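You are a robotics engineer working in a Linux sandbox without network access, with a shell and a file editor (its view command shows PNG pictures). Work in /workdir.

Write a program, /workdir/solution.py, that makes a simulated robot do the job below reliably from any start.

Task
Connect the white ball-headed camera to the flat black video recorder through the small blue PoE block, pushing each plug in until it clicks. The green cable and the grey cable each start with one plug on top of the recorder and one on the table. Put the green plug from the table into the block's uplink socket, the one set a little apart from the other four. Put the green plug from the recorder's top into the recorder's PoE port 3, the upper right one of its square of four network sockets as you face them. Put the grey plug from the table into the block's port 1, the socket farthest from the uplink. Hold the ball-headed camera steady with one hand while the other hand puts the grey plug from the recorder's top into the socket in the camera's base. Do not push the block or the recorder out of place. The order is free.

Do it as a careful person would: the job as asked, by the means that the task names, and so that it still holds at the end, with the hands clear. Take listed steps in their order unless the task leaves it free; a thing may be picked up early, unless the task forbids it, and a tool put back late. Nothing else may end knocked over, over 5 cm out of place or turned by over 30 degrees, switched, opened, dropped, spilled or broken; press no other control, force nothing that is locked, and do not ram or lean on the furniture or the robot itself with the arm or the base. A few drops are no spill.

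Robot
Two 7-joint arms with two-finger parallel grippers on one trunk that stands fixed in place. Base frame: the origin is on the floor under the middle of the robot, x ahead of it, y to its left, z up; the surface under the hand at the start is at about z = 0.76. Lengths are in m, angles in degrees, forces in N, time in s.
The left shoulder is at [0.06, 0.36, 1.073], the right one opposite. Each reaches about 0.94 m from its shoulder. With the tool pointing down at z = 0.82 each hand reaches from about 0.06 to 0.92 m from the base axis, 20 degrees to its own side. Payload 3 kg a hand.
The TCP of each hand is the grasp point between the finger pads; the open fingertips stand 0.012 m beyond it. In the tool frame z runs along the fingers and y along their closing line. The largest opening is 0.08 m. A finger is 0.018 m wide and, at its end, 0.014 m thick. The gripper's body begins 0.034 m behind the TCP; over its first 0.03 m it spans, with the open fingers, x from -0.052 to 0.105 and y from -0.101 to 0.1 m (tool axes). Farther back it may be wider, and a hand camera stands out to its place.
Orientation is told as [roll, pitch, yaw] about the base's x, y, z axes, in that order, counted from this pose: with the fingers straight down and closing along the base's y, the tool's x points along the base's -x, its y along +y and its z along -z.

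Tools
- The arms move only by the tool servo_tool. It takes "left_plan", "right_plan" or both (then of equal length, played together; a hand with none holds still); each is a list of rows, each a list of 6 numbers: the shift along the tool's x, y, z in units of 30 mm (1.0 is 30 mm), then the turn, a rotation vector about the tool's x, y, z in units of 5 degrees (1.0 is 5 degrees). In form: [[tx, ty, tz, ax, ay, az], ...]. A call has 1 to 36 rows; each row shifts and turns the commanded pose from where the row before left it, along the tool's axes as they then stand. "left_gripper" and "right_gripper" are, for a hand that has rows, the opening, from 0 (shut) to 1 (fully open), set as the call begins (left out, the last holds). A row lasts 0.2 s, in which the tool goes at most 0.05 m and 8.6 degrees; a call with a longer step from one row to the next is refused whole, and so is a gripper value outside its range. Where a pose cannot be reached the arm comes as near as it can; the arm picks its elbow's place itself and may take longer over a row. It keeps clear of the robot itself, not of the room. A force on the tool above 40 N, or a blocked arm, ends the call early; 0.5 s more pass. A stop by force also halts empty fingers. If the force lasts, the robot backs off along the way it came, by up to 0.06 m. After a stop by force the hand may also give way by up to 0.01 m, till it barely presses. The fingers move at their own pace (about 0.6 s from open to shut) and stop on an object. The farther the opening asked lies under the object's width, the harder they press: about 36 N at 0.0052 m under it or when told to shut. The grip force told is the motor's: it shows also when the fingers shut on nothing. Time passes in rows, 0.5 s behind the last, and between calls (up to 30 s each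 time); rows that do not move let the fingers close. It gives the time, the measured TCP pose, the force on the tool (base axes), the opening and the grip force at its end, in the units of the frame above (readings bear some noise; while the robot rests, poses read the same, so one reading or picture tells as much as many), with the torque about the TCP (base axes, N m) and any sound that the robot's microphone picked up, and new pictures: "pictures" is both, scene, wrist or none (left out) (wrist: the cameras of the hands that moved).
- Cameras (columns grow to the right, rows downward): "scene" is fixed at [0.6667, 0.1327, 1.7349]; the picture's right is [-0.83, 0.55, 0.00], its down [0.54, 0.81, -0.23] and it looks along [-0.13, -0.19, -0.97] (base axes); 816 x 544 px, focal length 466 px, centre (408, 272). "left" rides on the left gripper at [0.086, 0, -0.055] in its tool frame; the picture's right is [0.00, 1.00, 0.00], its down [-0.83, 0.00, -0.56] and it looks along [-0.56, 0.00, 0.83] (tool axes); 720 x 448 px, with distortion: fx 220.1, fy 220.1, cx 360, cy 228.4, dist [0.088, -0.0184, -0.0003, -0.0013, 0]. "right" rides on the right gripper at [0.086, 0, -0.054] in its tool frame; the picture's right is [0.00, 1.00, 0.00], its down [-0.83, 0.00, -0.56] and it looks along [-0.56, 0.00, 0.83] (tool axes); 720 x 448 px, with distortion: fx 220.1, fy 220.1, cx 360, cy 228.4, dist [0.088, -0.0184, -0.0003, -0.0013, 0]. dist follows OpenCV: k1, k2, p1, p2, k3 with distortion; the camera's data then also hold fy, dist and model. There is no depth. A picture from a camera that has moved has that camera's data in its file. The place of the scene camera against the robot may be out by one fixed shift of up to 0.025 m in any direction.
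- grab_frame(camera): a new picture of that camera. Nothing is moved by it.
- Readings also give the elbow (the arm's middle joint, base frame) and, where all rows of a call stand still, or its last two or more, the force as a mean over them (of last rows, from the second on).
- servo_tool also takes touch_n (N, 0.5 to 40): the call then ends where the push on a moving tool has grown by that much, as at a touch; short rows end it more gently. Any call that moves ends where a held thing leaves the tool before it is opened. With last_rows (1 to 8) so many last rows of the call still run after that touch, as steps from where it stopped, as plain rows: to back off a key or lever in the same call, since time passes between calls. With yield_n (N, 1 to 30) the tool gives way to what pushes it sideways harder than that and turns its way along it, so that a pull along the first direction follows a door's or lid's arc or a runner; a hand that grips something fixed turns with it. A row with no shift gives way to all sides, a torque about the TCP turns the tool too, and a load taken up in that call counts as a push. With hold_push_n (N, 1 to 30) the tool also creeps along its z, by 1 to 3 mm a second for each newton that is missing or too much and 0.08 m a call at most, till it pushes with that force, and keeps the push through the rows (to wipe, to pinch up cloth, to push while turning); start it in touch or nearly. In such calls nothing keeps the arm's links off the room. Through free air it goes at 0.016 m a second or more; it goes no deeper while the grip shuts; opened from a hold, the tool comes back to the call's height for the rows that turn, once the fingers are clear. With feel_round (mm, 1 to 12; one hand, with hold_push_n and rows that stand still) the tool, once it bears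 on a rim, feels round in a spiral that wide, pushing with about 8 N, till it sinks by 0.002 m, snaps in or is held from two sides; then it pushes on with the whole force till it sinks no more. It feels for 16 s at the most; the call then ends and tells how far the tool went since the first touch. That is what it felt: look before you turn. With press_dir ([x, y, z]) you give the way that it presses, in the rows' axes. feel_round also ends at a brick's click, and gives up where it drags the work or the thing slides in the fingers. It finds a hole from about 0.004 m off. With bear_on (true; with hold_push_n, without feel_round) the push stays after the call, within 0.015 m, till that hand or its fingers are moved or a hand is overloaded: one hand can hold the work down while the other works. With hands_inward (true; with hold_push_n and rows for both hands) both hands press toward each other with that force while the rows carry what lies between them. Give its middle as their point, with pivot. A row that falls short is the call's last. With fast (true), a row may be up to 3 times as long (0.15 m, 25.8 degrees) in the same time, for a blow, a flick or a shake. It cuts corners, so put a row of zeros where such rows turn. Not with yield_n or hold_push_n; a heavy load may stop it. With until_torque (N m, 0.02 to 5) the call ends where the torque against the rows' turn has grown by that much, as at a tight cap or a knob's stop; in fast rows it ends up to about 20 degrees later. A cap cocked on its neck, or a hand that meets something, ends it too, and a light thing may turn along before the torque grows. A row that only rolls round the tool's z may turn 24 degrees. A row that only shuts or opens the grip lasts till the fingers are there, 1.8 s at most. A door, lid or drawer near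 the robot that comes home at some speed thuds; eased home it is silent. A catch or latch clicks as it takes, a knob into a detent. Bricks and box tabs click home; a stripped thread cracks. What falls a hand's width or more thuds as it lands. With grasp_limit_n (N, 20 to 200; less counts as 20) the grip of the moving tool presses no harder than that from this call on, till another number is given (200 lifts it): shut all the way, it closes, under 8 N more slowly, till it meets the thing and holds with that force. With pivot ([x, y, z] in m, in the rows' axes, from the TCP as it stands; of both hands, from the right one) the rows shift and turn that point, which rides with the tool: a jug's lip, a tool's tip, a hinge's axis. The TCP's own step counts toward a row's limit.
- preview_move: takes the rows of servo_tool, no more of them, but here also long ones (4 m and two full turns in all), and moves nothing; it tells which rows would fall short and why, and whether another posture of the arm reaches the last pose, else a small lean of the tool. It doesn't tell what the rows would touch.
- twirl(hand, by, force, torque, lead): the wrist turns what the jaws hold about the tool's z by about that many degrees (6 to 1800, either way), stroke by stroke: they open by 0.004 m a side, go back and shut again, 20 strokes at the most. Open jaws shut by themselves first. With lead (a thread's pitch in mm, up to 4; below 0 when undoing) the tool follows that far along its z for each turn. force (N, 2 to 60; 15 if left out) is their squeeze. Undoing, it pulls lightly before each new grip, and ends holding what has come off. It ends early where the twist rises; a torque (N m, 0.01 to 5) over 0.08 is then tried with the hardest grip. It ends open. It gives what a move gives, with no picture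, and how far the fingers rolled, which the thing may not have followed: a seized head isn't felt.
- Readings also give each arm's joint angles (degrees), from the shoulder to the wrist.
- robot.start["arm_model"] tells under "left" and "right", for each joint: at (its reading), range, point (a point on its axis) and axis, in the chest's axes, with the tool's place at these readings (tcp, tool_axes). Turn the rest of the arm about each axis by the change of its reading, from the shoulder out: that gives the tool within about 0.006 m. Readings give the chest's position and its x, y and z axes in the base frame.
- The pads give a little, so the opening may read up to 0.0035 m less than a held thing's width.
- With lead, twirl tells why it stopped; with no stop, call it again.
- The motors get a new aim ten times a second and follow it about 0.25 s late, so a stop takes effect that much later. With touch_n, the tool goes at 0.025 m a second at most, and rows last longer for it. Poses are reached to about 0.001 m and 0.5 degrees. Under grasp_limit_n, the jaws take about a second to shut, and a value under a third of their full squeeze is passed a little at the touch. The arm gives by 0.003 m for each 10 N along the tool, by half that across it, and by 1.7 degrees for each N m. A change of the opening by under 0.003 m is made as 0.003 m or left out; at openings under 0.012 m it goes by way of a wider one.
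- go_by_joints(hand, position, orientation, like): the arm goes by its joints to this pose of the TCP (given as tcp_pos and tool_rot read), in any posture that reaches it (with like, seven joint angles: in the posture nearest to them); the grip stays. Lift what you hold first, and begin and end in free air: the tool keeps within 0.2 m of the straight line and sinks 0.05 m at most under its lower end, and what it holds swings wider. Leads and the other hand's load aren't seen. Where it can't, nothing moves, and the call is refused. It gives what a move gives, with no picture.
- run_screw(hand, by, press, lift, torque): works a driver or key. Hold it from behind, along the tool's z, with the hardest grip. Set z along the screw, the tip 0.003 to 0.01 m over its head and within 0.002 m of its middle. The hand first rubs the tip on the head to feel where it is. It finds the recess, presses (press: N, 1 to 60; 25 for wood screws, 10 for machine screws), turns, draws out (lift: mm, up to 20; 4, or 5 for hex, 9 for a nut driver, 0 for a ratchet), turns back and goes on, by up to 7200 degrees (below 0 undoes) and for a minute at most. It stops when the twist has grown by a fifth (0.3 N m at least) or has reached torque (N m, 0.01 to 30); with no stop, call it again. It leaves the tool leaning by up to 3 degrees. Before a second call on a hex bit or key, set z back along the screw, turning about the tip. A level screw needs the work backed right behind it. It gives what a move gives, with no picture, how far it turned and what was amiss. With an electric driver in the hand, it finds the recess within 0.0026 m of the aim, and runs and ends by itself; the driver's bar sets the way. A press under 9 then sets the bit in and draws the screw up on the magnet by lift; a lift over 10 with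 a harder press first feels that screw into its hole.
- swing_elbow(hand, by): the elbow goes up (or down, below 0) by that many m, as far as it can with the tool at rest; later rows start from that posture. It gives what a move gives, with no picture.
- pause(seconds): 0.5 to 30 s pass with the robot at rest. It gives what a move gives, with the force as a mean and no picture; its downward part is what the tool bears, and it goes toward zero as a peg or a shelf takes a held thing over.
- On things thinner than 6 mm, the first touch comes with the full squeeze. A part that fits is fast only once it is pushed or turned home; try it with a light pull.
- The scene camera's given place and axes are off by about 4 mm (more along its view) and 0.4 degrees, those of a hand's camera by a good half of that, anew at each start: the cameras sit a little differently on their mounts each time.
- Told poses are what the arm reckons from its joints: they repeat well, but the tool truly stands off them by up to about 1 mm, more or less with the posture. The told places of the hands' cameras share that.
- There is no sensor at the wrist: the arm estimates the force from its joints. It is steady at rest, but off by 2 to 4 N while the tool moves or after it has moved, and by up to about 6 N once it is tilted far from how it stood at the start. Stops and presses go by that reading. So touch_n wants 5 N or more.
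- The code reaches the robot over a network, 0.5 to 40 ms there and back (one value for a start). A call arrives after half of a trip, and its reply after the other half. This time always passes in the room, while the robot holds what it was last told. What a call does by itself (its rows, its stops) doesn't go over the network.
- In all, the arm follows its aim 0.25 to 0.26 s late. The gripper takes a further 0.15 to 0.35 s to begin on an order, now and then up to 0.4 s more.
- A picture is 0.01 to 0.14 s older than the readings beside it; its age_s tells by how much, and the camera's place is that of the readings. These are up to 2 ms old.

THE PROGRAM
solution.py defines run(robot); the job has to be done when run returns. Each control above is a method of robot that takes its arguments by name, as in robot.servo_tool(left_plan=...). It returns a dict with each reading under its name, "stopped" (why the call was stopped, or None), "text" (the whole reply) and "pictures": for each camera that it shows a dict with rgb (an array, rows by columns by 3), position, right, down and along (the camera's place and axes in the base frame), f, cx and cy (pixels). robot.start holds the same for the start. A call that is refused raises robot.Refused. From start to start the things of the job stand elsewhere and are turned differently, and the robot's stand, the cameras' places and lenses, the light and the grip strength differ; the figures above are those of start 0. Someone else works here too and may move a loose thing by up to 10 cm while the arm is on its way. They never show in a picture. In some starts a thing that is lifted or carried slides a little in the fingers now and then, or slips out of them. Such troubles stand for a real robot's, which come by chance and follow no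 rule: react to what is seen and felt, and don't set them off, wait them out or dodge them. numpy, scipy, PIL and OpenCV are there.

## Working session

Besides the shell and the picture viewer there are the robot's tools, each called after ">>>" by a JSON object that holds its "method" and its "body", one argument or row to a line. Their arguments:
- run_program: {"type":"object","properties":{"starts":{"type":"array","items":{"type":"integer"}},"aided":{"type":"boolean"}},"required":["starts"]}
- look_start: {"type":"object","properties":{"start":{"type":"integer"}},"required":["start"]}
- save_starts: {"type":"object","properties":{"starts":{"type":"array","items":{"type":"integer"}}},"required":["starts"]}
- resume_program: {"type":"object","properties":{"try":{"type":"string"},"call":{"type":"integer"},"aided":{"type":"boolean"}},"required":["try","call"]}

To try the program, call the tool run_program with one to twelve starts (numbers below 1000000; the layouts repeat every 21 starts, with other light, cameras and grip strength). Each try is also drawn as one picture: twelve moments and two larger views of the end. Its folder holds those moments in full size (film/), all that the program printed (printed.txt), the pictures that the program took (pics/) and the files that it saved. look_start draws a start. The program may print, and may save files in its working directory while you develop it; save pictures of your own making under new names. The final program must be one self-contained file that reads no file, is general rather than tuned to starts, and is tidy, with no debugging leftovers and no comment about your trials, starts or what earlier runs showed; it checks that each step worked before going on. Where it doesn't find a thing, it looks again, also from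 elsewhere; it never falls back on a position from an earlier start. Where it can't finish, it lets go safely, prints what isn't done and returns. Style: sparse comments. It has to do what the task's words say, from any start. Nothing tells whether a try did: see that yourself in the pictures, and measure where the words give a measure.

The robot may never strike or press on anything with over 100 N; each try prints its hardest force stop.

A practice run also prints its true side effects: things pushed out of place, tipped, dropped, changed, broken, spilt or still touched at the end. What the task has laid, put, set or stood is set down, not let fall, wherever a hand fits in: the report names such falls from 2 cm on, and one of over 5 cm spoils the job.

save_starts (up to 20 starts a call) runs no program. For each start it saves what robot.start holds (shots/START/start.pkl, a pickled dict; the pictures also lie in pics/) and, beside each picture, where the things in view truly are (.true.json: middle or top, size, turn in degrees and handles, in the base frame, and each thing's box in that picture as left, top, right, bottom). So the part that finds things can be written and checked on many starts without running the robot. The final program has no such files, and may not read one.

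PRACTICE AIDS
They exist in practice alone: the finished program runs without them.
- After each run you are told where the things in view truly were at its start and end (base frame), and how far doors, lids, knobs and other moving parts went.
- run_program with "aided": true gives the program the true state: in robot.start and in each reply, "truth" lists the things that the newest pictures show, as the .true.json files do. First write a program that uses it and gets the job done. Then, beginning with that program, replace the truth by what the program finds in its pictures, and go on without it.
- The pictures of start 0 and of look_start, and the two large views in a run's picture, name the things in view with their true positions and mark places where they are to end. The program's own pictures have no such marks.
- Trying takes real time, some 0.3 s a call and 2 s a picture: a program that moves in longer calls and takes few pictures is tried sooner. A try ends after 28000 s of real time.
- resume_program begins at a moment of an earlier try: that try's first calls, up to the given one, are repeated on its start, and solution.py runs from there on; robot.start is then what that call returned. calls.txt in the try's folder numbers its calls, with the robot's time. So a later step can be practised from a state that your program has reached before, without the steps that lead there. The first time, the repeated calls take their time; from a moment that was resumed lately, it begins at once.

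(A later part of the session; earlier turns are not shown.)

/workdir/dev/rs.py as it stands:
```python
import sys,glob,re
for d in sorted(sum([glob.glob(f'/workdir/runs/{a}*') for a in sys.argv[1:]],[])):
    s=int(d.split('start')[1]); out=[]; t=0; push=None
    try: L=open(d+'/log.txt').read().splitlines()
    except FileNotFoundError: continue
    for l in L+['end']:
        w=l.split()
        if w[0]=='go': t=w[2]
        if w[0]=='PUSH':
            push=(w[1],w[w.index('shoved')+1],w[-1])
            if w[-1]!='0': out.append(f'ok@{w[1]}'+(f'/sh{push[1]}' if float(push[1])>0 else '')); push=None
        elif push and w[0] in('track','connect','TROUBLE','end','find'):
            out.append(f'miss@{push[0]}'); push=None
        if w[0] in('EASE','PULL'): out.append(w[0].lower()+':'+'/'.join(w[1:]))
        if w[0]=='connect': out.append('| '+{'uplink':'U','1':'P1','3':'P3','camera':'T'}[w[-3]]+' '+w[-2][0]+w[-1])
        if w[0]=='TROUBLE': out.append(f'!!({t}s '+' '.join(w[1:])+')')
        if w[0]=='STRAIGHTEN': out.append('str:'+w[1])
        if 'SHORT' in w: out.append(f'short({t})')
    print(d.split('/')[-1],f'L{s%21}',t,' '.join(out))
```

>>> {"method": "run_program", "body": {
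  "starts": [157,158,159,160,161,162,163,164,165,166],
  "aided": true
}}

```text
start 157: the program ran to its end; ended at 237 s after 128 calls; force stops 0; side effects: none; picture: runs/045_start157/film.png
truly, at the start (base frame, m): second green network plug middle [0.72, 0.23, 0.765], turned -90.0 degrees; poe block uplink port middle [0.843, 0.259, 0.774], turned -90.0 degrees; first green network plug middle [0.692, -0.256, 0.813], turned -55.0 degrees; third poe port middle [0.625, -0.194, 0.791], turned -55.0 degrees; second grey network plug middle [0.69, 0.34, 0.765], turned -90.0 degrees; first poe block port middle [0.843, 0.349, 0.774], turned -90.0 degrees; turret camera middle [0.635, 0.083, 0.776], turned -81.0 degrees; first grey network plug middle [0.67, -0.13, 0.812], turned -90.0 degrees; turret camera network port middle [0.591, 0.077, 0.771], turned -81.0 degrees; first grey network plug latch middle [0.684, -0.13, 0.816], turned to -0.0 degrees (shut 0.0, open 8.0); grey network cable middle [0.559, -0.095, 0.769]; turret camera head middle [0.642, 0.084, 0.817], turned to -0.0 degrees (shut 0.0, open 60.0); second grey network plug latch middle [0.704, 0.34, 0.77], turned to -0.0 degrees (shut 0.0, open 8.0); second green network plug latch middle [0.733, 0.23, 0.77], turned to -0.0 degrees (shut 0.0, open 8.0); first green network plug latch middle [0.702, -0.248, 0.819], turned to -0.0 degrees (shut 0.0, open 8.0); camera adapter lead middle [0.585, 0.427, 0.771]
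truly, at the end (base frame, m): second green network plug middle [0.826, 0.258, 0.773], turned -90.0 degrees; first green network plug middle [0.611, -0.204, 0.79], turned -55.0 degrees; third poe port middle [0.625, -0.194, 0.791], turned -55.0 degrees; second grey network plug middle [0.825, 0.348, 0.773], turned -90.0 degrees; turret camera middle [0.637, 0.083, 0.776], turned -81.0 degrees; first grey network plug middle [0.576, 0.073, 0.77], turned -81.0 degrees; turret camera network port middle [0.593, 0.076, 0.771], turned -81.0 degrees; recorder poe power plug middle [0.5, 0.46, 0.765], turned 180.0 degrees; recorder poe adapter lead middle [0.541, 0.417, 0.765]; camera adapter lead middle [0.585, 0.427, 0.771]; recorder poe adapter middle [0.58, 0.574, 0.809], turned -90.0 degrees; first left outlet switch middle [0.536, 0.59, 0.801], turned to 12.0 degrees (shut -12.0, open 12.0); camera power plug middle [0.67, 0.44, 0.766], turned 180.0 degrees; second left outlet switch middle [0.676, 0.59, 0.801], turned to 12.0 degrees (shut -12.0, open 12.0); alarm input terminal block middle [0.743, -0.393, 0.791], turned -55.0 degrees; camera adapter middle [0.72, 0.578, 0.805], turned -90.0 degrees
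truly, parts that move: first grey network plug latch turns from 0 (shut) to 8 (open) degrees: -0 at the start, -0 to 4.1 on the way, -0 at the end; turret camera head turns from 0 (shut) to 60 (open) degrees: -0 at the start, -0.1 to 0.1 on the way, -0.1 at the end; second grey network plug latch turns from 0 (shut) to 8 (open) degrees: -0 at the start, -0 to -0 on the way, -0 at the end; second green network plug latch turns from 0 (shut) to 8 (open) degrees: -0 at the start, -0 to -0 on the way, -0 at the end; first green network plug latch turns from 0 (shut) to 8 (open) degrees: -0 at the start, -0 to -0 on the way, -0 at the end; first blue network plug latch turns from 0 (shut) to 8 (open) degrees: -0 at the start, -0 to -0 on the way, -0 at the end; second blue network plug latch turns from 0 (shut) to 8 (open) degrees: -0 at the start, -0 to -0 on the way, -0 at the end; first left outlet switch turns from -12 (shut) to 12 (open) degrees: 12 at the start, 12 to 12 on the way, 12 at the end

start 158: the program ran to its end; ended at 256 s after 134 calls; force stops 0; side effects: none; picture: runs/045_start158/film.png
truly, at the start (base frame, m): second green network plug middle [0.77, 0.18, 0.765], turned -90.0 degrees; poe block uplink port middle [0.893, 0.209, 0.774], turned -90.0 degrees; first green network plug middle [0.742, -0.306, 0.813], turned -55.0 degrees; third poe port middle [0.675, -0.244, 0.791], turned -55.0 degrees; second grey network plug middle [0.74, 0.29, 0.765], turned -90.0 degrees; first poe block port middle [0.893, 0.299, 0.774], turned -90.0 degrees; turret camera middle [0.66, 0.02, 0.776], turned -90.0 degrees; first grey network plug middle [0.72, -0.18, 0.812], turned -90.0 degrees; turret camera network port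 middle [0.616, 0.02, 0.771], turned -90.0 degrees; first grey network plug latch middle [0.733, -0.18, 0.816], turned to -0.0 degrees (shut 0.0, open 8.0); first green network plug latch middle [0.752, -0.298, 0.818], turned to -0.0 degrees (shut 0.0, open 8.0); turret camera head middle [0.667, 0.02, 0.817], turned to -0.0 degrees (shut 0.0, open 60.0); camera adapter lead middle [0.64, 0.373, 0.771]; recorder poe adapter lead middle [0.591, 0.367, 0.765]; recorder poe power plug middle [0.55, 0.41, 0.765], turned 180.0 degrees; grey network cable middle [0.67, 0.0, 0.768]
truly, at the end (base frame, m): second green network plug middle [0.876, 0.209, 0.773], turned -90.0 degrees; first green network plug middle [0.661, -0.254, 0.79], turned -55.0 degrees; third poe port middle [0.675, -0.244, 0.791], turned -55.0 degrees; second grey network plug middle [0.877, 0.299, 0.773], turned -90.0 degrees; first poe block port middle [0.895, 0.299, 0.774], turned -90.0 degrees; turret camera middle [0.664, 0.02, 0.776], turned -90.0 degrees; first grey network plug middle [0.602, 0.02, 0.77], turned -90.0 degrees; turret camera network port middle [0.619, 0.02, 0.771], turned -90.0 degrees; recorder poe power plug middle [0.55, 0.41, 0.765], turned 180.0 degrees; first left outlet switch middle [0.586, 0.54, 0.801], turned to 12.0 degrees (shut -12.0, open 12.0); recorder poe adapter middle [0.63, 0.524, 0.809], turned -90.0 degrees; recorder poe adapter lead middle [0.591, 0.367, 0.765]; camera adapter lead middle [0.64, 0.373, 0.771]; camera power plug middle [0.72, 0.39, 0.765], turned 180.0 degrees; second left outlet switch middle [0.726, 0.54, 0.801], turned to 12.0 degrees (shut -12.0, open 12.0); camera adapter middle [0.77, 0.528, 0.805], turned -90.0 degrees
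truly, parts that move: first grey network plug latch turns from 0 (shut) to 8 (open) degrees: -0 at the start, -0 to 0.7 on the way, -0 at the end; first green network plug latch turns from 0 (shut) to 8 (open) degrees: -0 at the start, -0 to -0 on the way, -0 at the end; turret camera head turns from 0 (shut) to 60 (open) degrees: -0 at the start, -0 to -0 on the way, -0 at the end; second grey network plug latch turns from 0 (shut) to 8 (open) degrees: -0 at the start, -0 to -0 on the way, -0 at the end; second green network plug latch turns from 0 (shut) to 8 (open) degrees: -0 at the start, -0 to -0 on the way, -0 at the end; first blue network plug latch turns from 0 (shut) to 8 (open) degrees: -0 at the start, -0 to -0 on the way, -0 at the end; second blue network plug latch turns from 0 (shut) to 8 (open) degrees: -0 at the start, -0 to -0 on the way, -0 at the end; first left outlet switch turns from -12 (shut) to 12 (open) degrees: 12 at the start, 12 to 12 on the way, 12 at the end

start 159: the program ran to its end; ended at 242 s after 126 calls; force stops 0; side effects: none; picture: runs/045_start159/film.png
truly, at the start (base frame, m): second green network plug middle [0.82, 0.18, 0.765], turned -90.0 degrees; poe block uplink port middle [0.943, 0.209, 0.774], turned -90.0 degrees; first green network plug middle [0.792, -0.306, 0.813], turned -55.0 degrees; third poe port middle [0.725, -0.244, 0.791], turned -55.0 degrees; second grey network plug middle [0.79, 0.29, 0.765], turned -90.0 degrees; first poe block port middle [0.943, 0.299, 0.774], turned -90.0 degrees; turret camera middle [0.71, 0.02, 0.776], turned -90.0 degrees; first grey network plug middle [0.77, -0.18, 0.812], turned -90.0 degrees; turret camera network port middle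 [0.666, 0.02, 0.771], turned -90.0 degrees; recorder poe adapter lead middle [0.641, 0.367, 0.765]; recorder poe power plug middle [0.6, 0.41, 0.765], turned 180.0 degrees; camera adapter lead middle [0.69, 0.373, 0.771]; recorder poe adapter middle [0.68, 0.524, 0.809], turned -90.0 degrees; first left outlet switch middle [0.636, 0.54, 0.801], turned to 12.0 degrees (shut -12.0, open 12.0); camera power plug middle [0.77, 0.39, 0.765], turned 180.0 degrees; second left outlet switch middle [0.776, 0.54, 0.801], turned to 12.0 degrees (shut -12.0, open 12.0)
truly, at the end (base frame, m): second green network plug middle [0.926, 0.209, 0.773], turned -90.0 degrees; first green network plug middle [0.71, -0.254, 0.79], turned -55.0 degrees; third poe port middle [0.725, -0.244, 0.791], turned -55.0 degrees; second grey network plug middle [0.926, 0.299, 0.773], turned -90.0 degrees; turret camera middle [0.71, 0.02, 0.776], turned -90.0 degrees; first grey network plug middle [0.648, 0.02, 0.77], turned -90.0 degrees; turret camera network port middle [0.666, 0.02, 0.771], turned -90.0 degrees; recorder poe power plug middle [0.6, 0.41, 0.765], turned 180.0 degrees; first left outlet switch middle [0.636, 0.54, 0.801], turned to 12.0 degrees (shut -12.0, open 12.0); recorder poe adapter lead middle [0.641, 0.367, 0.765]; recorder poe adapter middle [0.68, 0.524, 0.809], turned -90.0 degrees; camera adapter lead middle [0.69, 0.373, 0.771]; camera power plug middle [0.77, 0.39, 0.765], turned 180.0 degrees; second left outlet switch middle [0.776, 0.54, 0.801], turned to 12.0 degrees (shut -12.0, open 12.0); camera lead splitter middle [0.455, -0.76, 0.765], turned -90.0 degrees; camera network lead middle [0.42, -0.78, 0.771]
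truly, parts that move: first left outlet switch turns from -12 (shut) to 12 (open) degrees: 12 at the start, 12 to 12 on the way, 12 at the end; second left outlet switch turns from -12 (shut) to 12 (open) degrees: 12 at the start, 12 to 12 on the way, 12 at the end; turret camera head turns from 0 (shut) to 60 (open) degrees: -0 at the start, -0.2 to -0 on the way, -0.2 at the end; first grey network plug latch turns from 0 (shut) to 8 (open) degrees: -0 at the start, -0 to -0 on the way, -0 at the end; first green network plug latch turns from 0 (shut) to 8 (open) degrees: -0 at the start, -0 to -0 on the way, -0 at the end; second grey network plug latch turns from 0 (shut) to 8 (open) degrees: -0 at the start, -0 to -0 on the way, -0 at the end; second green network plug latch turns from 0 (shut) to 8 (open) degrees: -0 at the start, -0 to -0 on the way, -0 at the end; first blue network plug latch turns from 0 (shut) to 8 (open) degrees: -0 at the start, -0 to -0 on the way, -0 at the end

start 160: the program ran to its end; ended at 266 s after 144 calls; force stops 0; side effects: none; picture: runs/045_start160/film.png
truly, at the start (base frame, m): second green network plug middle [0.77, 0.28, 0.765], turned -90.0 degrees; poe block uplink port middle [0.893, 0.309, 0.774], turned -90.0 degrees; first green network plug middle [0.742, -0.206, 0.813], turned -55.0 degrees; third poe port middle [0.675, -0.144, 0.791], turned -55.0 degrees; second grey network plug middle [0.74, 0.39, 0.765], turned -90.0 degrees; first poe block port middle [0.893, 0.399, 0.774], turned -90.0 degrees; turret camera middle [0.66, 0.12, 0.776], turned -90.0 degrees; first grey network plug middle [0.72, -0.08, 0.812], turned -90.0 degrees; turret camera network port middle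 [0.616, 0.12, 0.771], turned -90.0 degrees; first green network plug latch middle [0.752, -0.198, 0.818], turned to -0.0 degrees (shut 0.0, open 8.0); first grey network plug latch middle [0.733, -0.08, 0.816], turned to -0.0 degrees (shut 0.0, open 8.0); turret camera head middle [0.667, 0.12, 0.817], turned to -0.0 degrees (shut 0.0, open 60.0); alarm input terminal block middle [0.793, -0.343, 0.791], turned -55.0 degrees; recorder poe adapter lead middle [0.591, 0.467, 0.765]; green network cable middle [0.809, -0.028, 0.79]; grey network cable middle [0.67, 0.1, 0.768]
truly, at the end (base frame, m): second green network plug middle [0.876, 0.309, 0.773], turned -90.0 degrees; first green network plug middle [0.661, -0.154, 0.79], turned -55.0 degrees; third poe port middle [0.675, -0.144, 0.791], turned -55.0 degrees; second grey network plug middle [0.876, 0.399, 0.773], turned -90.0 degrees; turret camera middle [0.659, 0.12, 0.776], turned -90.0 degrees; first grey network plug middle [0.597, 0.121, 0.77], turned -90.0 degrees; turret camera network port middle [0.615, 0.121, 0.771], turned -90.0 degrees; recorder poe power plug middle [0.55, 0.51, 0.765], turned 180.0 degrees; recorder poe adapter lead middle [0.591, 0.467, 0.765]; camera adapter lead middle [0.638, 0.473, 0.771]; first left outlet switch middle [0.586, 0.64, 0.801], turned to 12.0 degrees (shut -12.0, open 12.0); recorder poe adapter middle [0.63, 0.624, 0.809], turned -90.0 degrees; camera lead splitter middle [0.405, -0.66, 0.765], turned -90.0 degrees; camera power lead middle [0.398, -0.681, 0.766]; camera network lead middle [0.37, -0.68, 0.771]; camera power plug middle [0.72, 0.49, 0.765], turned 180.0 degrees
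truly, parts that move: first green network plug latch turns from 0 (shut) to 8 (open) degrees: -0 at the start, -0 to -0 on the way, -0 at the end; first grey network plug latch turns from 0 (shut) to 8 (open) degrees: -0 at the start, -0 to -0 on the way, -0 at the end; turret camera head turns from 0 (shut) to 60 (open) degrees: -0 at the start, -0.1 to 0.6 on the way, 0.4 at the end; second green network plug latch turns from 0 (shut) to 8 (open) degrees: -0 at the start, -0 to -0 on the way, -0 at the end; second grey network plug latch turns from 0 (shut) to 8 (open) degrees: -0 at the start, -0 to -0 on the way, -0 at the end; second blue network plug latch turns from 0 (shut) to 8 (open) degrees: -0 at the start, -0 to -0 on the way, -0 at the end; first blue network plug latch turns from 0 (shut) to 8 (open) degrees: -0 at the start, -0 to -0 on the way, -0 at the end; first left outlet switch turns from -12 (shut) to 12 (open) degrees: 12 at the start, 12 to 12 on the way, 12 at the end

start 161: the program ran to its end; ended at 273 s after 140 calls; force stops 1, the hardest at 40 N; side effects: none; picture: runs/045_start161/film.png
truly, at the start (base frame, m): second green network plug middle [0.72, 0.18, 0.765], turned -90.0 degrees; poe block uplink port middle [0.843, 0.209, 0.774], turned -90.0 degrees; first green network plug middle [0.692, -0.306, 0.813], turned -55.0 degrees; third poe port middle [0.625, -0.244, 0.791], turned -55.0 degrees; second grey network plug middle [0.69, 0.29, 0.765], turned -90.0 degrees; first poe block port middle [0.843, 0.299, 0.774], turned -90.0 degrees; turret camera middle [0.61, 0.02, 0.776], turned -90.0 degrees; first grey network plug middle [0.67, -0.18, 0.812], turned -90.0 degrees; turret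 camera network port middle [0.566, 0.02, 0.771], turned -90.0 degrees; first grey network plug latch middle [0.683, -0.18, 0.816], turned to -0.0 degrees (shut 0.0, open 8.0); first green network plug latch middle [0.702, -0.298, 0.818], turned to -0.0 degrees (shut 0.0, open 8.0); green network cable middle [0.759, -0.128, 0.79]; turret camera head middle [0.617, 0.02, 0.817], turned to -0.0 degrees (shut 0.0, open 60.0); camera adapter lead middle [0.59, 0.373, 0.771]; grey network cable middle [0.62, 0.0, 0.768]; video recorder middle [0.804, -0.276, 0.783], turned -55.0 degrees
truly, at the end (base frame, m): second green network plug middle [0.827, 0.208, 0.773], turned -89.0 degrees; poe block uplink port middle [0.845, 0.208, 0.774], turned -89.0 degrees; first green network plug middle [0.61, -0.254, 0.79], turned -55.0 degrees; third poe port middle [0.625, -0.244, 0.791], turned -55.0 degrees; second grey network plug middle [0.826, 0.298, 0.773], turned -89.0 degrees; first poe block port middle [0.843, 0.298, 0.774], turned -89.0 degrees; turret camera middle [0.61, 0.02, 0.776], turned -90.0 degrees; first grey network plug middle [0.548, 0.02, 0.77], turned -90.0 degrees; turret camera network port middle [0.566, 0.02, 0.771], turned -90.0 degrees; recorder poe power plug middle [0.5, 0.41, 0.765], turned 180.0 degrees; first left outlet switch middle [0.536, 0.54, 0.801], turned to 12.0 degrees (shut -12.0, open 12.0); recorder poe adapter middle [0.58, 0.524, 0.809], turned -90.0 degrees; recorder poe adapter lead middle [0.541, 0.367, 0.765]; camera adapter lead middle [0.59, 0.373, 0.771]; camera power plug middle [0.67, 0.39, 0.765], turned 180.0 degrees; second left outlet switch middle [0.676, 0.54, 0.801], turned to 12.0 degrees (shut -12.0, open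 12.0)
truly, parts that move: first grey network plug latch turns from 0 (shut) to 8 (open) degrees: -0 at the start, -0 to -0 on the way, -0 at the end; first green network plug latch turns from 0 (shut) to 8 (open) degrees: -0 at the start, -0 to -0 on the way, -0 at the end; turret camera head turns from 0 (shut) to 60 (open) degrees: -0 at the start, -0.2 to -0 on the way, -0.1 at the end; second green network plug latch turns from 0 (shut) to 8 (open) degrees: -0 at the start, -0 to -0 on the way, -0 at the end; second grey network plug latch turns from 0 (shut) to 8 (open) degrees: -0 at the start, -0 to -0 on the way, -0 at the end; first blue network plug latch turns from 0 (shut) to 8 (open) degrees: -0 at the start, -0 to -0 on the way, -0 at the end; second blue network plug latch turns from 0 (shut) to 8 (open) degrees: -0 at the start, -0 to -0 on the way, -0 at the end; first left outlet switch turns from -12 (shut) to 12 (open) degrees: 12 at the start, 12 to 12 on the way, 12 at the end
Trouble with the grey plug from the table in the block's port 1: the fingers did not close on the plug's boot.

start 162: the program ran to its end; ended at 286 s after 147 calls; force stops 0; side effects: none; picture: runs/045_start162/film.png
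truly, at the start (base frame, m): second green network plug middle [0.77, 0.28, 0.765], turned -90.0 degrees; poe block uplink port middle [0.893, 0.309, 0.774], turned -90.0 degrees; first green network plug middle [0.742, -0.206, 0.813], turned -55.0 degrees; third poe port middle [0.675, -0.144, 0.791], turned -55.0 degrees; second grey network plug middle [0.74, 0.39, 0.765], turned -90.0 degrees; first poe block port middle [0.893, 0.399, 0.774], turned -90.0 degrees; turret camera middle [0.66, 0.12, 0.776], turned -90.0 degrees; first grey network plug middle [0.72, -0.08, 0.812], turned -90.0 degrees; turret camera network port middle [0.616, 0.12, 0.771], turned -90.0 degrees; first grey network plug latch middle [0.734, -0.08, 0.816], turned to -0.0 degrees (shut 0.0, open 8.0); turret camera head middle [0.667, 0.12, 0.817], turned to -0.0 degrees (shut 0.0, open 60.0); first green network plug latch middle [0.752, -0.198, 0.818], turned to -0.0 degrees (shut 0.0, open 8.0); recorder poe adapter lead middle [0.591, 0.468, 0.765]; recorder poe power plug middle [0.55, 0.51, 0.765], turned 180.0 degrees; camera adapter lead middle [0.64, 0.473, 0.771]; grey network cable middle [0.67, 0.1, 0.768]
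truly, at the end (base frame, m): second green network plug middle [0.876, 0.309, 0.773], turned -90.0 degrees; poe block uplink port middle [0.894, 0.309, 0.774], turned -90.0 degrees; first green network plug middle [0.661, -0.154, 0.79], turned -55.0 degrees; third poe port middle [0.675, -0.144, 0.791], turned -55.0 degrees; second grey network plug middle [0.877, 0.399, 0.773], turned -90.0 degrees; first poe block port middle [0.894, 0.399, 0.774], turned -90.0 degrees; turret camera middle [0.66, 0.12, 0.776], turned -89.0 degrees; first grey network plug middle [0.598, 0.119, 0.77], turned -89.0 degrees; turret camera network port middle [0.616, 0.119, 0.771], turned -89.0 degrees; recorder poe power plug middle [0.55, 0.51, 0.765], turned 180.0 degrees; recorder poe adapter lead middle [0.591, 0.468, 0.765]; camera adapter lead middle [0.64, 0.473, 0.771]; first left outlet switch middle [0.586, 0.64, 0.801], turned to 12.0 degrees (shut -12.0, open 12.0); recorder poe adapter middle [0.63, 0.624, 0.809], turned -90.0 degrees; camera lead splitter middle [0.405, -0.66, 0.765], turned -90.0 degrees; camera power lead middle [0.398, -0.681, 0.766]
truly, parts that move: first grey network plug latch turns from 0 (shut) to 8 (open) degrees: -0 at the start, -0 to -0 on the way, -0 at the end; turret camera head turns from 0 (shut) to 60 (open) degrees: -0 at the start, -0.6 to -0 on the way, -0.6 at the end; first green network plug latch turns from 0 (shut) to 8 (open) degrees: -0 at the start, -0 to -0 on the way, -0 at the end; second green network plug latch turns from 0 (shut) to 8 (open) degrees: -0 at the start, -0 to -0 on the way, -0 at the end; second grey network plug latch turns from 0 (shut) to 8 (open) degrees: -0 at the start, -0 to -0 on the way,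 -0 at the end; second blue network plug latch turns from 0 (shut) to 8 (open) degrees: -0 at the start, -0 to -0 on the way, -0 at the end; first blue network plug latch turns from 0 (shut) to 8 (open) degrees: -0 at the start, -0 to -0 on the way, -0 at the end; first left outlet switch turns from -12 (shut) to 12 (open) degrees: 12 at the start, 12 to 12 on the way, 12 at the end
Trouble with the green plug from the table in the block's uplink: the plug slipped out of the fingers.

start 163: the program ran to its end; ended at 281 s after 159 calls; force stops 0; side effects: none; picture: runs/045_start163/film.png
truly, at the start (base frame, m): second green network plug middle [0.72, 0.18, 0.765], turned -90.0 degrees; poe block uplink port middle [0.843, 0.209, 0.774], turned -90.0 degrees; first green network plug middle [0.692, -0.306, 0.813], turned -55.0 degrees; third poe port middle [0.625, -0.244, 0.791], turned -55.0 degrees; second grey network plug middle [0.69, 0.29, 0.765], turned -90.0 degrees; first poe block port middle [0.843, 0.299, 0.774], turned -90.0 degrees; turret camera middle [0.61, 0.02, 0.776], turned -90.0 degrees; first grey network plug middle [0.67, -0.18, 0.812], turned -90.0 degrees; turret camera network port middle [0.566, 0.02, 0.771], turned -90.0 degrees; first grey network plug latch middle [0.683, -0.18, 0.816], turned to -0.0 degrees (shut 0.0, open 8.0); recorder poe adapter lead middle [0.541, 0.367, 0.765]; first green network plug latch middle [0.702, -0.298, 0.818], turned to -0.0 degrees (shut 0.0, open 8.0); camera adapter lead middle [0.59, 0.373, 0.771]; recorder poe power plug middle [0.5, 0.41, 0.765], turned 180.0 degrees; turret camera head middle [0.617, 0.02, 0.817], turned to -0.0 degrees (shut 0.0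, open 60.0); grey network cable middle [0.62, 0.0, 0.768]
truly, at the end (base frame, m): second green network plug middle [0.827, 0.209, 0.773], turned -90.0 degrees; first green network plug middle [0.61, -0.254, 0.79], turned -55.0 degrees; third poe port middle [0.625, -0.244, 0.791], turned -55.0 degrees; second grey network plug middle [0.827, 0.299, 0.773], turned -90.0 degrees; turret camera middle [0.61, 0.02, 0.776], turned -90.0 degrees; first grey network plug middle [0.548, 0.02, 0.77], turned -90.0 degrees; turret camera network port middle [0.566, 0.02, 0.771], turned -90.0 degrees; recorder poe power plug middle [0.5, 0.41, 0.765], turned 180.0 degrees; first left outlet switch middle [0.536, 0.54, 0.801], turned to 12.0 degrees (shut -12.0, open 12.0); recorder poe adapter middle [0.58, 0.524, 0.809], turned -90.0 degrees; recorder poe adapter lead middle [0.541, 0.367, 0.765]; camera adapter lead middle [0.59, 0.373, 0.771]; camera power plug middle [0.67, 0.39, 0.765], turned 180.0 degrees; second left outlet switch middle [0.676, 0.54, 0.801], turned to 12.0 degrees (shut -12.0, open 12.0); camera adapter middle [0.72, 0.528, 0.805], turned -90.0 degrees; alarm input terminal block middle [0.743, -0.443, 0.791], turned -55.0 degrees
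truly, parts that move: first grey network plug latch turns from 0 (shut) to 8 (open) degrees: -0 at the start, -0 to -0 on the way, -0 at the end; first green network plug latch turns from 0 (shut) to 8 (open) degrees: -0 at the start, -0 to -0 on the way, -0 at the end; turret camera head turns from 0 (shut) to 60 (open) degrees: -0 at the start, -0 to 0.4 on the way, 0.2 at the end; second grey network plug latch turns from 0 (shut) to 8 (open) degrees: -0 at the start, -0 to -0 on the way, -0 at the end; second green network plug latch turns from 0 (shut) to 8 (open) degrees: -0 at the start, -0 to 2.2 on the way, -0 at the end; first blue network plug latch turns from 0 (shut) to 8 (open) degrees: -0 at the start, -0 to -0 on the way, -0 at the end; second blue network plug latch turns from 0 (shut) to 8 (open) degrees: -0 at the start, -0 to -0 on the way, -0 at the end; first left outlet switch turns from -12 (shut) to 12 (open) degrees: 12 at the start, 12 to 12 on the way, 12 at the end

start 164: the program ran to its end; ended at 238 s after 126 calls; force stops 0; side effects: none; picture: runs/045_start164/film.png
truly, at the start (base frame, m): second green network plug middle [0.72, 0.18, 0.765], turned -90.0 degrees; poe block uplink port middle [0.843, 0.209, 0.774], turned -90.0 degrees; first green network plug middle [0.692, -0.306, 0.813], turned -55.0 degrees; second grey network plug middle [0.69, 0.29, 0.765], turned -90.0 degrees; first poe block port middle [0.843, 0.299, 0.774], turned -90.0 degrees; turret camera middle [0.61, 0.02, 0.776], turned -90.0 degrees; first grey network plug middle [0.67, -0.18, 0.812], turned -90.0 degrees; turret camera network port middle [0.566, 0.02, 0.771], turned -90.0 degrees; first grey network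 plug latch middle [0.683, -0.18, 0.816], turned to -0.0 degrees (shut 0.0, open 8.0); first green network plug latch middle [0.702, -0.298, 0.818], turned to -0.0 degrees (shut 0.0, open 8.0); turret camera head middle [0.617, 0.02, 0.817], turned to -0.0 degrees (shut 0.0, open 60.0); green network cable middle [0.759, -0.128, 0.79]; grey network cable middle [0.62, 0.0, 0.768]; recorder poe adapter lead middle [0.541, 0.367, 0.765]; camera adapter lead middle [0.59, 0.373, 0.771]; recorder poe power plug middle [0.5, 0.41, 0.765], turned 180.0 degrees
truly, at the end (base frame, m): second green network plug middle [0.828, 0.208, 0.773], turned -90.0 degrees; poe block uplink port middle [0.846, 0.209, 0.774], turned -90.0 degrees; first green network plug middle [0.61, -0.254, 0.79], turned -55.0 degrees; third poe port middle [0.625, -0.244, 0.791], turned -55.0 degrees; second grey network plug middle [0.828, 0.298, 0.773], turned -90.0 degrees; first poe block port middle [0.845, 0.299, 0.774], turned -90.0 degrees; turret camera middle [0.611, 0.02, 0.776], turned -90.0 degrees; first grey network plug middle [0.549, 0.02, 0.77], turned -90.0 degrees; turret camera network port middle [0.566, 0.02, 0.771], turned -90.0 degrees; recorder poe power plug middle [0.5, 0.41, 0.765], turned 180.0 degrees; recorder poe adapter lead middle [0.541, 0.367, 0.765]; camera adapter lead middle [0.59, 0.373, 0.771]; camera power plug middle [0.67, 0.39, 0.765], turned 180.0 degrees; alarm input terminal block middle [0.743, -0.443, 0.791], turned -55.0 degrees; alarm output terminal block middle [0.743, -0.443, 0.777], turned -55.0 degrees; recorder power plug middle [0.7, -0.64, 0.765], turned 0.0 degrees
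truly, parts that move: first grey network plug latch turns from 0 (shut) to 8 (open) degrees: -0 at the start, -0 to -0 on the way, -0 at the end; first green network plug latch turns from 0 (shut) to 8 (open) degrees: -0 at the start, -0 to -0 on the way, -0 at the end; turret camera head turns from 0 (shut) to 60 (open) degrees: -0 at the start, -0.1 to -0 on the way, -0.1 at the end; second green network plug latch turns from 0 (shut) to 8 (open) degrees: -0 at the start, -0 to -0 on the way, -0 at the end; second grey network plug latch turns from 0 (shut) to 8 (open) degrees: -0 at the start, -0 to -0 on the way, -0 at the end; first blue network plug latch turns from 0 (shut) to 8 (open) degrees: -0 at the start, -0 to -0 on the way, -0 at the end; second blue network plug latch turns from 0 (shut) to 8 (open) degrees: -0 at the start, -0 to -0 on the way, -0 at the end; first left outlet switch turns from -12 (shut) to 12 (open) degrees: 12 at the start, 12 to 12 on the way, 12 at the end

start 165: the program ran to its end; ended at 240 s after 126 calls; force stops 0; side effects: none; picture: runs/045_start165/film.png
truly, at the start (base frame, m): second green network plug middle [0.72, 0.18, 0.765], turned -90.0 degrees; poe block uplink port middle [0.843, 0.209, 0.774], turned -90.0 degrees; first green network plug middle [0.692, -0.306, 0.813], turned -55.0 degrees; third poe port middle [0.625, -0.244, 0.791], turned -55.0 degrees; second grey network plug middle [0.69, 0.29, 0.765], turned -90.0 degrees; first poe block port middle [0.843, 0.299, 0.774], turned -90.0 degrees; turret camera middle [0.61, 0.02, 0.776], turned -90.0 degrees; first grey network plug middle [0.67, -0.18, 0.812], turned -90.0 degrees; turret camera network port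 middle [0.566, 0.02, 0.771], turned -90.0 degrees; first green network plug latch middle [0.702, -0.298, 0.818], turned to -0.0 degrees (shut 0.0, open 8.0); recorder poe adapter lead middle [0.541, 0.367, 0.765]; recorder poe power plug middle [0.5, 0.41, 0.765], turned 180.0 degrees; camera adapter lead middle [0.59, 0.373, 0.771]; turret camera head middle [0.617, 0.02, 0.817], turned to -0.0 degrees (shut 0.0, open 60.0); green network cable middle [0.759, -0.128, 0.79]; grey network cable middle [0.62, 0.0, 0.768]
truly, at the end (base frame, m): second green network plug middle [0.826, 0.208, 0.773], turned -90.0 degrees; first green network plug middle [0.61, -0.254, 0.79], turned -55.0 degrees; third poe port middle [0.625, -0.244, 0.791], turned -55.0 degrees; second grey network plug middle [0.826, 0.298, 0.773], turned -90.0 degrees; first poe block port middle [0.844, 0.298, 0.774], turned -90.0 degrees; turret camera middle [0.61, 0.02, 0.776], turned -90.0 degrees; first grey network plug middle [0.548, 0.02, 0.77], turned -90.0 degrees; turret camera network port middle [0.566, 0.02, 0.771], turned -90.0 degrees; recorder poe adapter lead middle [0.541, 0.367, 0.765]; camera adapter lead middle [0.59, 0.373, 0.771]; alarm input terminal block middle [0.743, -0.443, 0.791], turned -55.0 degrees; alarm output terminal block middle [0.743, -0.443, 0.777], turned -55.0 degrees; recorder power plug middle [0.7, -0.64, 0.765], turned 0.0 degrees; camera lead splitter middle [0.355, -0.76, 0.765], turned -90.0 degrees; camera power lead middle [0.348, -0.781, 0.766]; video recorder middle [0.804, -0.276, 0.783], turned -55.0 degrees
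truly, parts that move: first green network plug latch turns from 0 (shut) to 8 (open) degrees: -0 at the start, -0 to -0 on the way, -0 at the end; turret camera head turns from 0 (shut) to 60 (open) degrees: -0 at the start, -0 to 0.2 on the way, 0.2 at the end; second green network plug latch turns from 0 (shut) to 8 (open) degrees: -0 at the start, -0 to -0 on the way, -0 at the end; second grey network plug latch turns from 0 (shut) to 8 (open) degrees: -0 at the start, -0 to -0 on the way, -0 at the end; first blue network plug latch turns from 0 (shut) to 8 (open) degrees: -0 at the start, -0 to -0 on the way, -0 at the end; first grey network plug latch turns from 0 (shut) to 8 (open) degrees: -0 at the start, -0 to -0 on the way, -0 at the end; second blue network plug latch turns from 0 (shut) to 8 (open) degrees: -0 at the start, -0 to -0 on the way, -0 at the end; first left outlet switch turns from -12 (shut) to 12 (open) degrees: 12 at the start, 12 to 12 on the way, 12 at the end

start 166: the program ran to its end; ended at 241 s after 126 calls; force stops 0; side effects: none; picture: runs/045_start166/film.png
truly, at the start (base frame, m): second green network plug middle [0.72, 0.18, 0.765], turned -90.0 degrees; poe block uplink port middle [0.843, 0.209, 0.774], turned -90.0 degrees; first green network plug middle [0.692, -0.306, 0.813], turned -55.0 degrees; third poe port middle [0.625, -0.244, 0.791], turned -55.0 degrees; second grey network plug middle [0.69, 0.29, 0.765], turned -90.0 degrees; first poe block port middle [0.843, 0.299, 0.774], turned -90.0 degrees; turret camera middle [0.61, 0.02, 0.776], turned -90.0 degrees; first grey network plug middle [0.67, -0.18, 0.812], turned -90.0 degrees; turret camera network port middle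 [0.566, 0.02, 0.771], turned -90.0 degrees; first grey network plug latch middle [0.683, -0.18, 0.816], turned to -0.0 degrees (shut 0.0, open 8.0); turret camera head middle [0.617, 0.02, 0.817], turned to -0.0 degrees (shut 0.0, open 60.0); first green network plug latch middle [0.702, -0.298, 0.818], turned to -0.0 degrees (shut 0.0, open 8.0); grey network cable middle [0.62, 0.0, 0.768]; green network cable middle [0.759, -0.128, 0.79]; video recorder middle [0.804, -0.276, 0.783], turned -55.0 degrees; recorder poe adapter lead middle [0.541, 0.367, 0.765]
truly, at the end (base frame, m): second green network plug middle [0.827, 0.208, 0.773], turned -90.0 degrees; poe block uplink port middle [0.844, 0.208, 0.774], turned -90.0 degrees; first green network plug middle [0.61, -0.254, 0.79], turned -55.0 degrees; third poe port middle [0.625, -0.244, 0.791], turned -55.0 degrees; second grey network plug middle [0.826, 0.298, 0.773], turned -90.0 degrees; first poe block port middle [0.844, 0.298, 0.774], turned -90.0 degrees; turret camera middle [0.609, 0.02, 0.776], turned -90.0 degrees; first grey network plug middle [0.547, 0.02, 0.77], turned -90.0 degrees; turret camera network port middle [0.565, 0.02, 0.771], turned -90.0 degrees; recorder poe power plug middle [0.5, 0.41, 0.765], turned 180.0 degrees; first left outlet switch middle [0.536, 0.54, 0.801], turned to 12.0 degrees (shut -12.0, open 12.0); recorder poe adapter middle [0.58, 0.524, 0.809], turned -90.0 degrees; recorder poe adapter lead middle [0.541, 0.367, 0.765]; camera adapter lead middle [0.59, 0.373, 0.771]; camera power plug middle [0.67, 0.39, 0.765], turned 180.0 degrees; second left outlet switch middle [0.676, 0.54, 0.801], turned to 12.0 degrees (shut -12.0, open 12.0)
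truly, parts that move: first grey network plug latch turns from 0 (shut) to 8 (open) degrees: -0 at the start, -0 to -0 on the way, -0 at the end; turret camera head turns from 0 (shut) to 60 (open) degrees: -0 at the start, -0.3 to 0.3 on the way, -0.3 at the end; first green network plug latch turns from 0 (shut) to 8 (open) degrees: -0 at the start, -0 to -0 on the way, -0 at the end; second grey network plug latch turns from 0 (shut) to 8 (open) degrees: -0 at the start, -0 to -0 on the way, -0 at the end; second green network plug latch turns from 0 (shut) to 8 (open) degrees: -0 at the start, -0 to -0 on the way, -0 at the end; first blue network plug latch turns from 0 (shut) to 8 (open) degrees: -0 at the start, -0 to -0 on the way, -0 at the end; second blue network plug latch turns from 0 (shut) to 8 (open) degrees: -0 at the start, -0 to -0 on the way, -0 at the end; first left outlet switch turns from -12 (shut) to 12 (open) degrees: 12 at the start, 12 to 12 on the way, 12 at the end
```

```bash
cd /workdir && python3 dev/rs.py 045
```

```text
045_start157 L10 237.3 | U l14 ok@14/sh0.3 | P1 l14 ok@14/sh0.9 | P3 r14 ok@14/sh0.1 | T r20 ok@15
045_start158 L11 255.7 | U l14 ok@14/sh0.8 | P1 l14 ok@14/sh1.6 | P3 r14 ok@14/sh0.2 | T r20 str:1.0 ok@14
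045_start159 L12 242.3 | U l29 ok@14/sh0.5 | P1 l24 ok@14/sh0.2 | P3 r14 ok@14/sh0.3 | T r20 ok@14
045_start160 L13 266.2 | U l14 ok@14/sh0.4 | P1 l14 str:-6.2 ok@14/sh0.5 | P3 r14 ok@14/sh0.3 | T r20 miss@8 ok@14
045_start161 L14 272.5 | U l14 ok@14/sh0.6 | P1 l14 short(76.5) !!(76.5s the fingers did not close on the plug's boot) | P3 r14 ok@14 | T r20 ok@14 | P1 l14 ok@14/sh0.4
045_start162 L15 286.0 | U l14 str:-1.8 short(35.3) !!(35.3s the plug slipped out of the fingers) | P1 l14 ok@14/sh0.8 | P3 r14 ok@14 | T r20 ok@14 | U l14 ok@14/sh0.3
045_start163 L16 281.2 | U l14 ok@15/sh2.2 | P1 l14 miss@4 miss@4 miss@4 ok@14/sh0.5 | P3 r14 ok@14 | T r20 ok@14
045_start164 L17 238.1 | U l14 ok@14/sh2.8 | P1 l14 ok@14/sh0.5 | P3 r14 ok@14/sh0.1 | T r20 ok@14
045_start165 L18 239.6 | U l14 ok@14 | P1 l14 ok@14/sh1.0 | P3 r14 ok@14 | T r20 ok@14
045_start166 L19 241.3 | U l14 ok@14/sh1.9 | P1 l14 ok@14/sh0.1 | P3 r14 ok@14 | T r20 ok@14
```

```bash
cd /workdir; ls dev; wc -l dev/p*.py
```

```text
bak
base.py
build.py
devlog.py
dv.py
e1.py
e2.py
e3.py
e4.py
e5.py
ed.py
final1.py
p1_geom.py
p2_edges.py
p3_hand.py
p4_models.py
p5_find.py
p6_arm.py
p7_task.py
rs.py
summ.py
t_a.py
t_b.py
t_block.py
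t_c.py
t_col.py
t_col2.py
t_d.py
t_e.py
t_e2.py
t_eye.py
t_eye2.py
t_find.py
t_find2.py
t_fing.py
t_first.py
t_h2.py
t_h3.py
t_hand.py
t_held.py
t_lb.py
t_miss.py
t_pe.py
t_plug.py
t_probe.py
t_q.py
t_s.py
t_sl.py
t_slide.py
t_surv.py
t_tk.py
t_tk2.py
t_tk3.py
t_top.py
t_tr.py
t_tur.py
t_w.py
t_xz.py
t_xz2.py
t_xz3.py
t_xz4.py
tile.py
tile2.py
vis0.py
x1.py
x10.py
x11.py
x2.py
x3.py
x4.py
x5.py
x6.py
x7.py
x8.py
x9.py
   86 dev/p1_geom.py
  179 dev/p2_edges.py
   43 dev/p3_hand.py
  160 dev/p4_models.py
  225 dev/p5_find.py
  154 dev/p6_arm.py
  432 dev/p7_task.py
 1279 total
```

```bash
cd /workdir; python3 dev/rs.py 045; ls runs | tail -20
```

```text
045_start157 L10 237.3 | U l14 ok@14/sh0.3 | P1 l14 ok@14/sh0.9 | P3 r14 ok@14/sh0.1 | T r20 ok@15
045_start158 L11 255.7 | U l14 ok@14/sh0.8 | P1 l14 ok@14/sh1.6 | P3 r14 ok@14/sh0.2 | T r20 str:1.0 ok@14
045_start159 L12 242.3 | U l29 ok@14/sh0.5 | P1 l24 ok@14/sh0.2 | P3 r14 ok@14/sh0.3 | T r20 ok@14
045_start160 L13 266.2 | U l14 ok@14/sh0.4 | P1 l14 str:-6.2 ok@14/sh0.5 | P3 r14 ok@14/sh0.3 | T r20 miss@8 ok@14
045_start161 L14 272.5 | U l14 ok@14/sh0.6 | P1 l14 short(76.5) !!(76.5s the fingers did not close on the plug's boot) | P3 r14 ok@14 | T r20 ok@14 | P1 l14 ok@14/sh0.4
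045_start162 L15 286.0 | U l14 str:-1.8 short(35.3) !!(35.3s the plug slipped out of the fingers) | P1 l14 ok@14/sh0.8 | P3 r14 ok@14 | T r20 ok@14 | U l14 ok@14/sh0.3
045_start163 L16 281.2 | U l14 ok@15/sh2.2 | P1 l14 miss@4 miss@4 miss@4 ok@14/sh0.5 | P3 r14 ok@14 | T r20 ok@14
045_start164 L17 238.1 | U l14 ok@14/sh2.8 | P1 l14 ok@14/sh0.5 | P3 r14 ok@14/sh0.1 | T r20 ok@14
045_start165 L18 239.6 | U l14 ok@14 | P1 l14 ok@14/sh1.0 | P3 r14 ok@14 | T r20 ok@14
045_start166 L19 241.3 | U l14 ok@14/sh1.9 | P1 l14 ok@14/sh0.1 | P3 r14 ok@14 | T r20 ok@14
041_start218
041_start219
042_start211
043_start138
043_start211
043_start22
043_start43
044_start148
044_start22
044_start85
045_start157
045_start158
045_start159
045_start160
045_start161
045_start162
045_start163
045_start164
045_start165
045_start166
```

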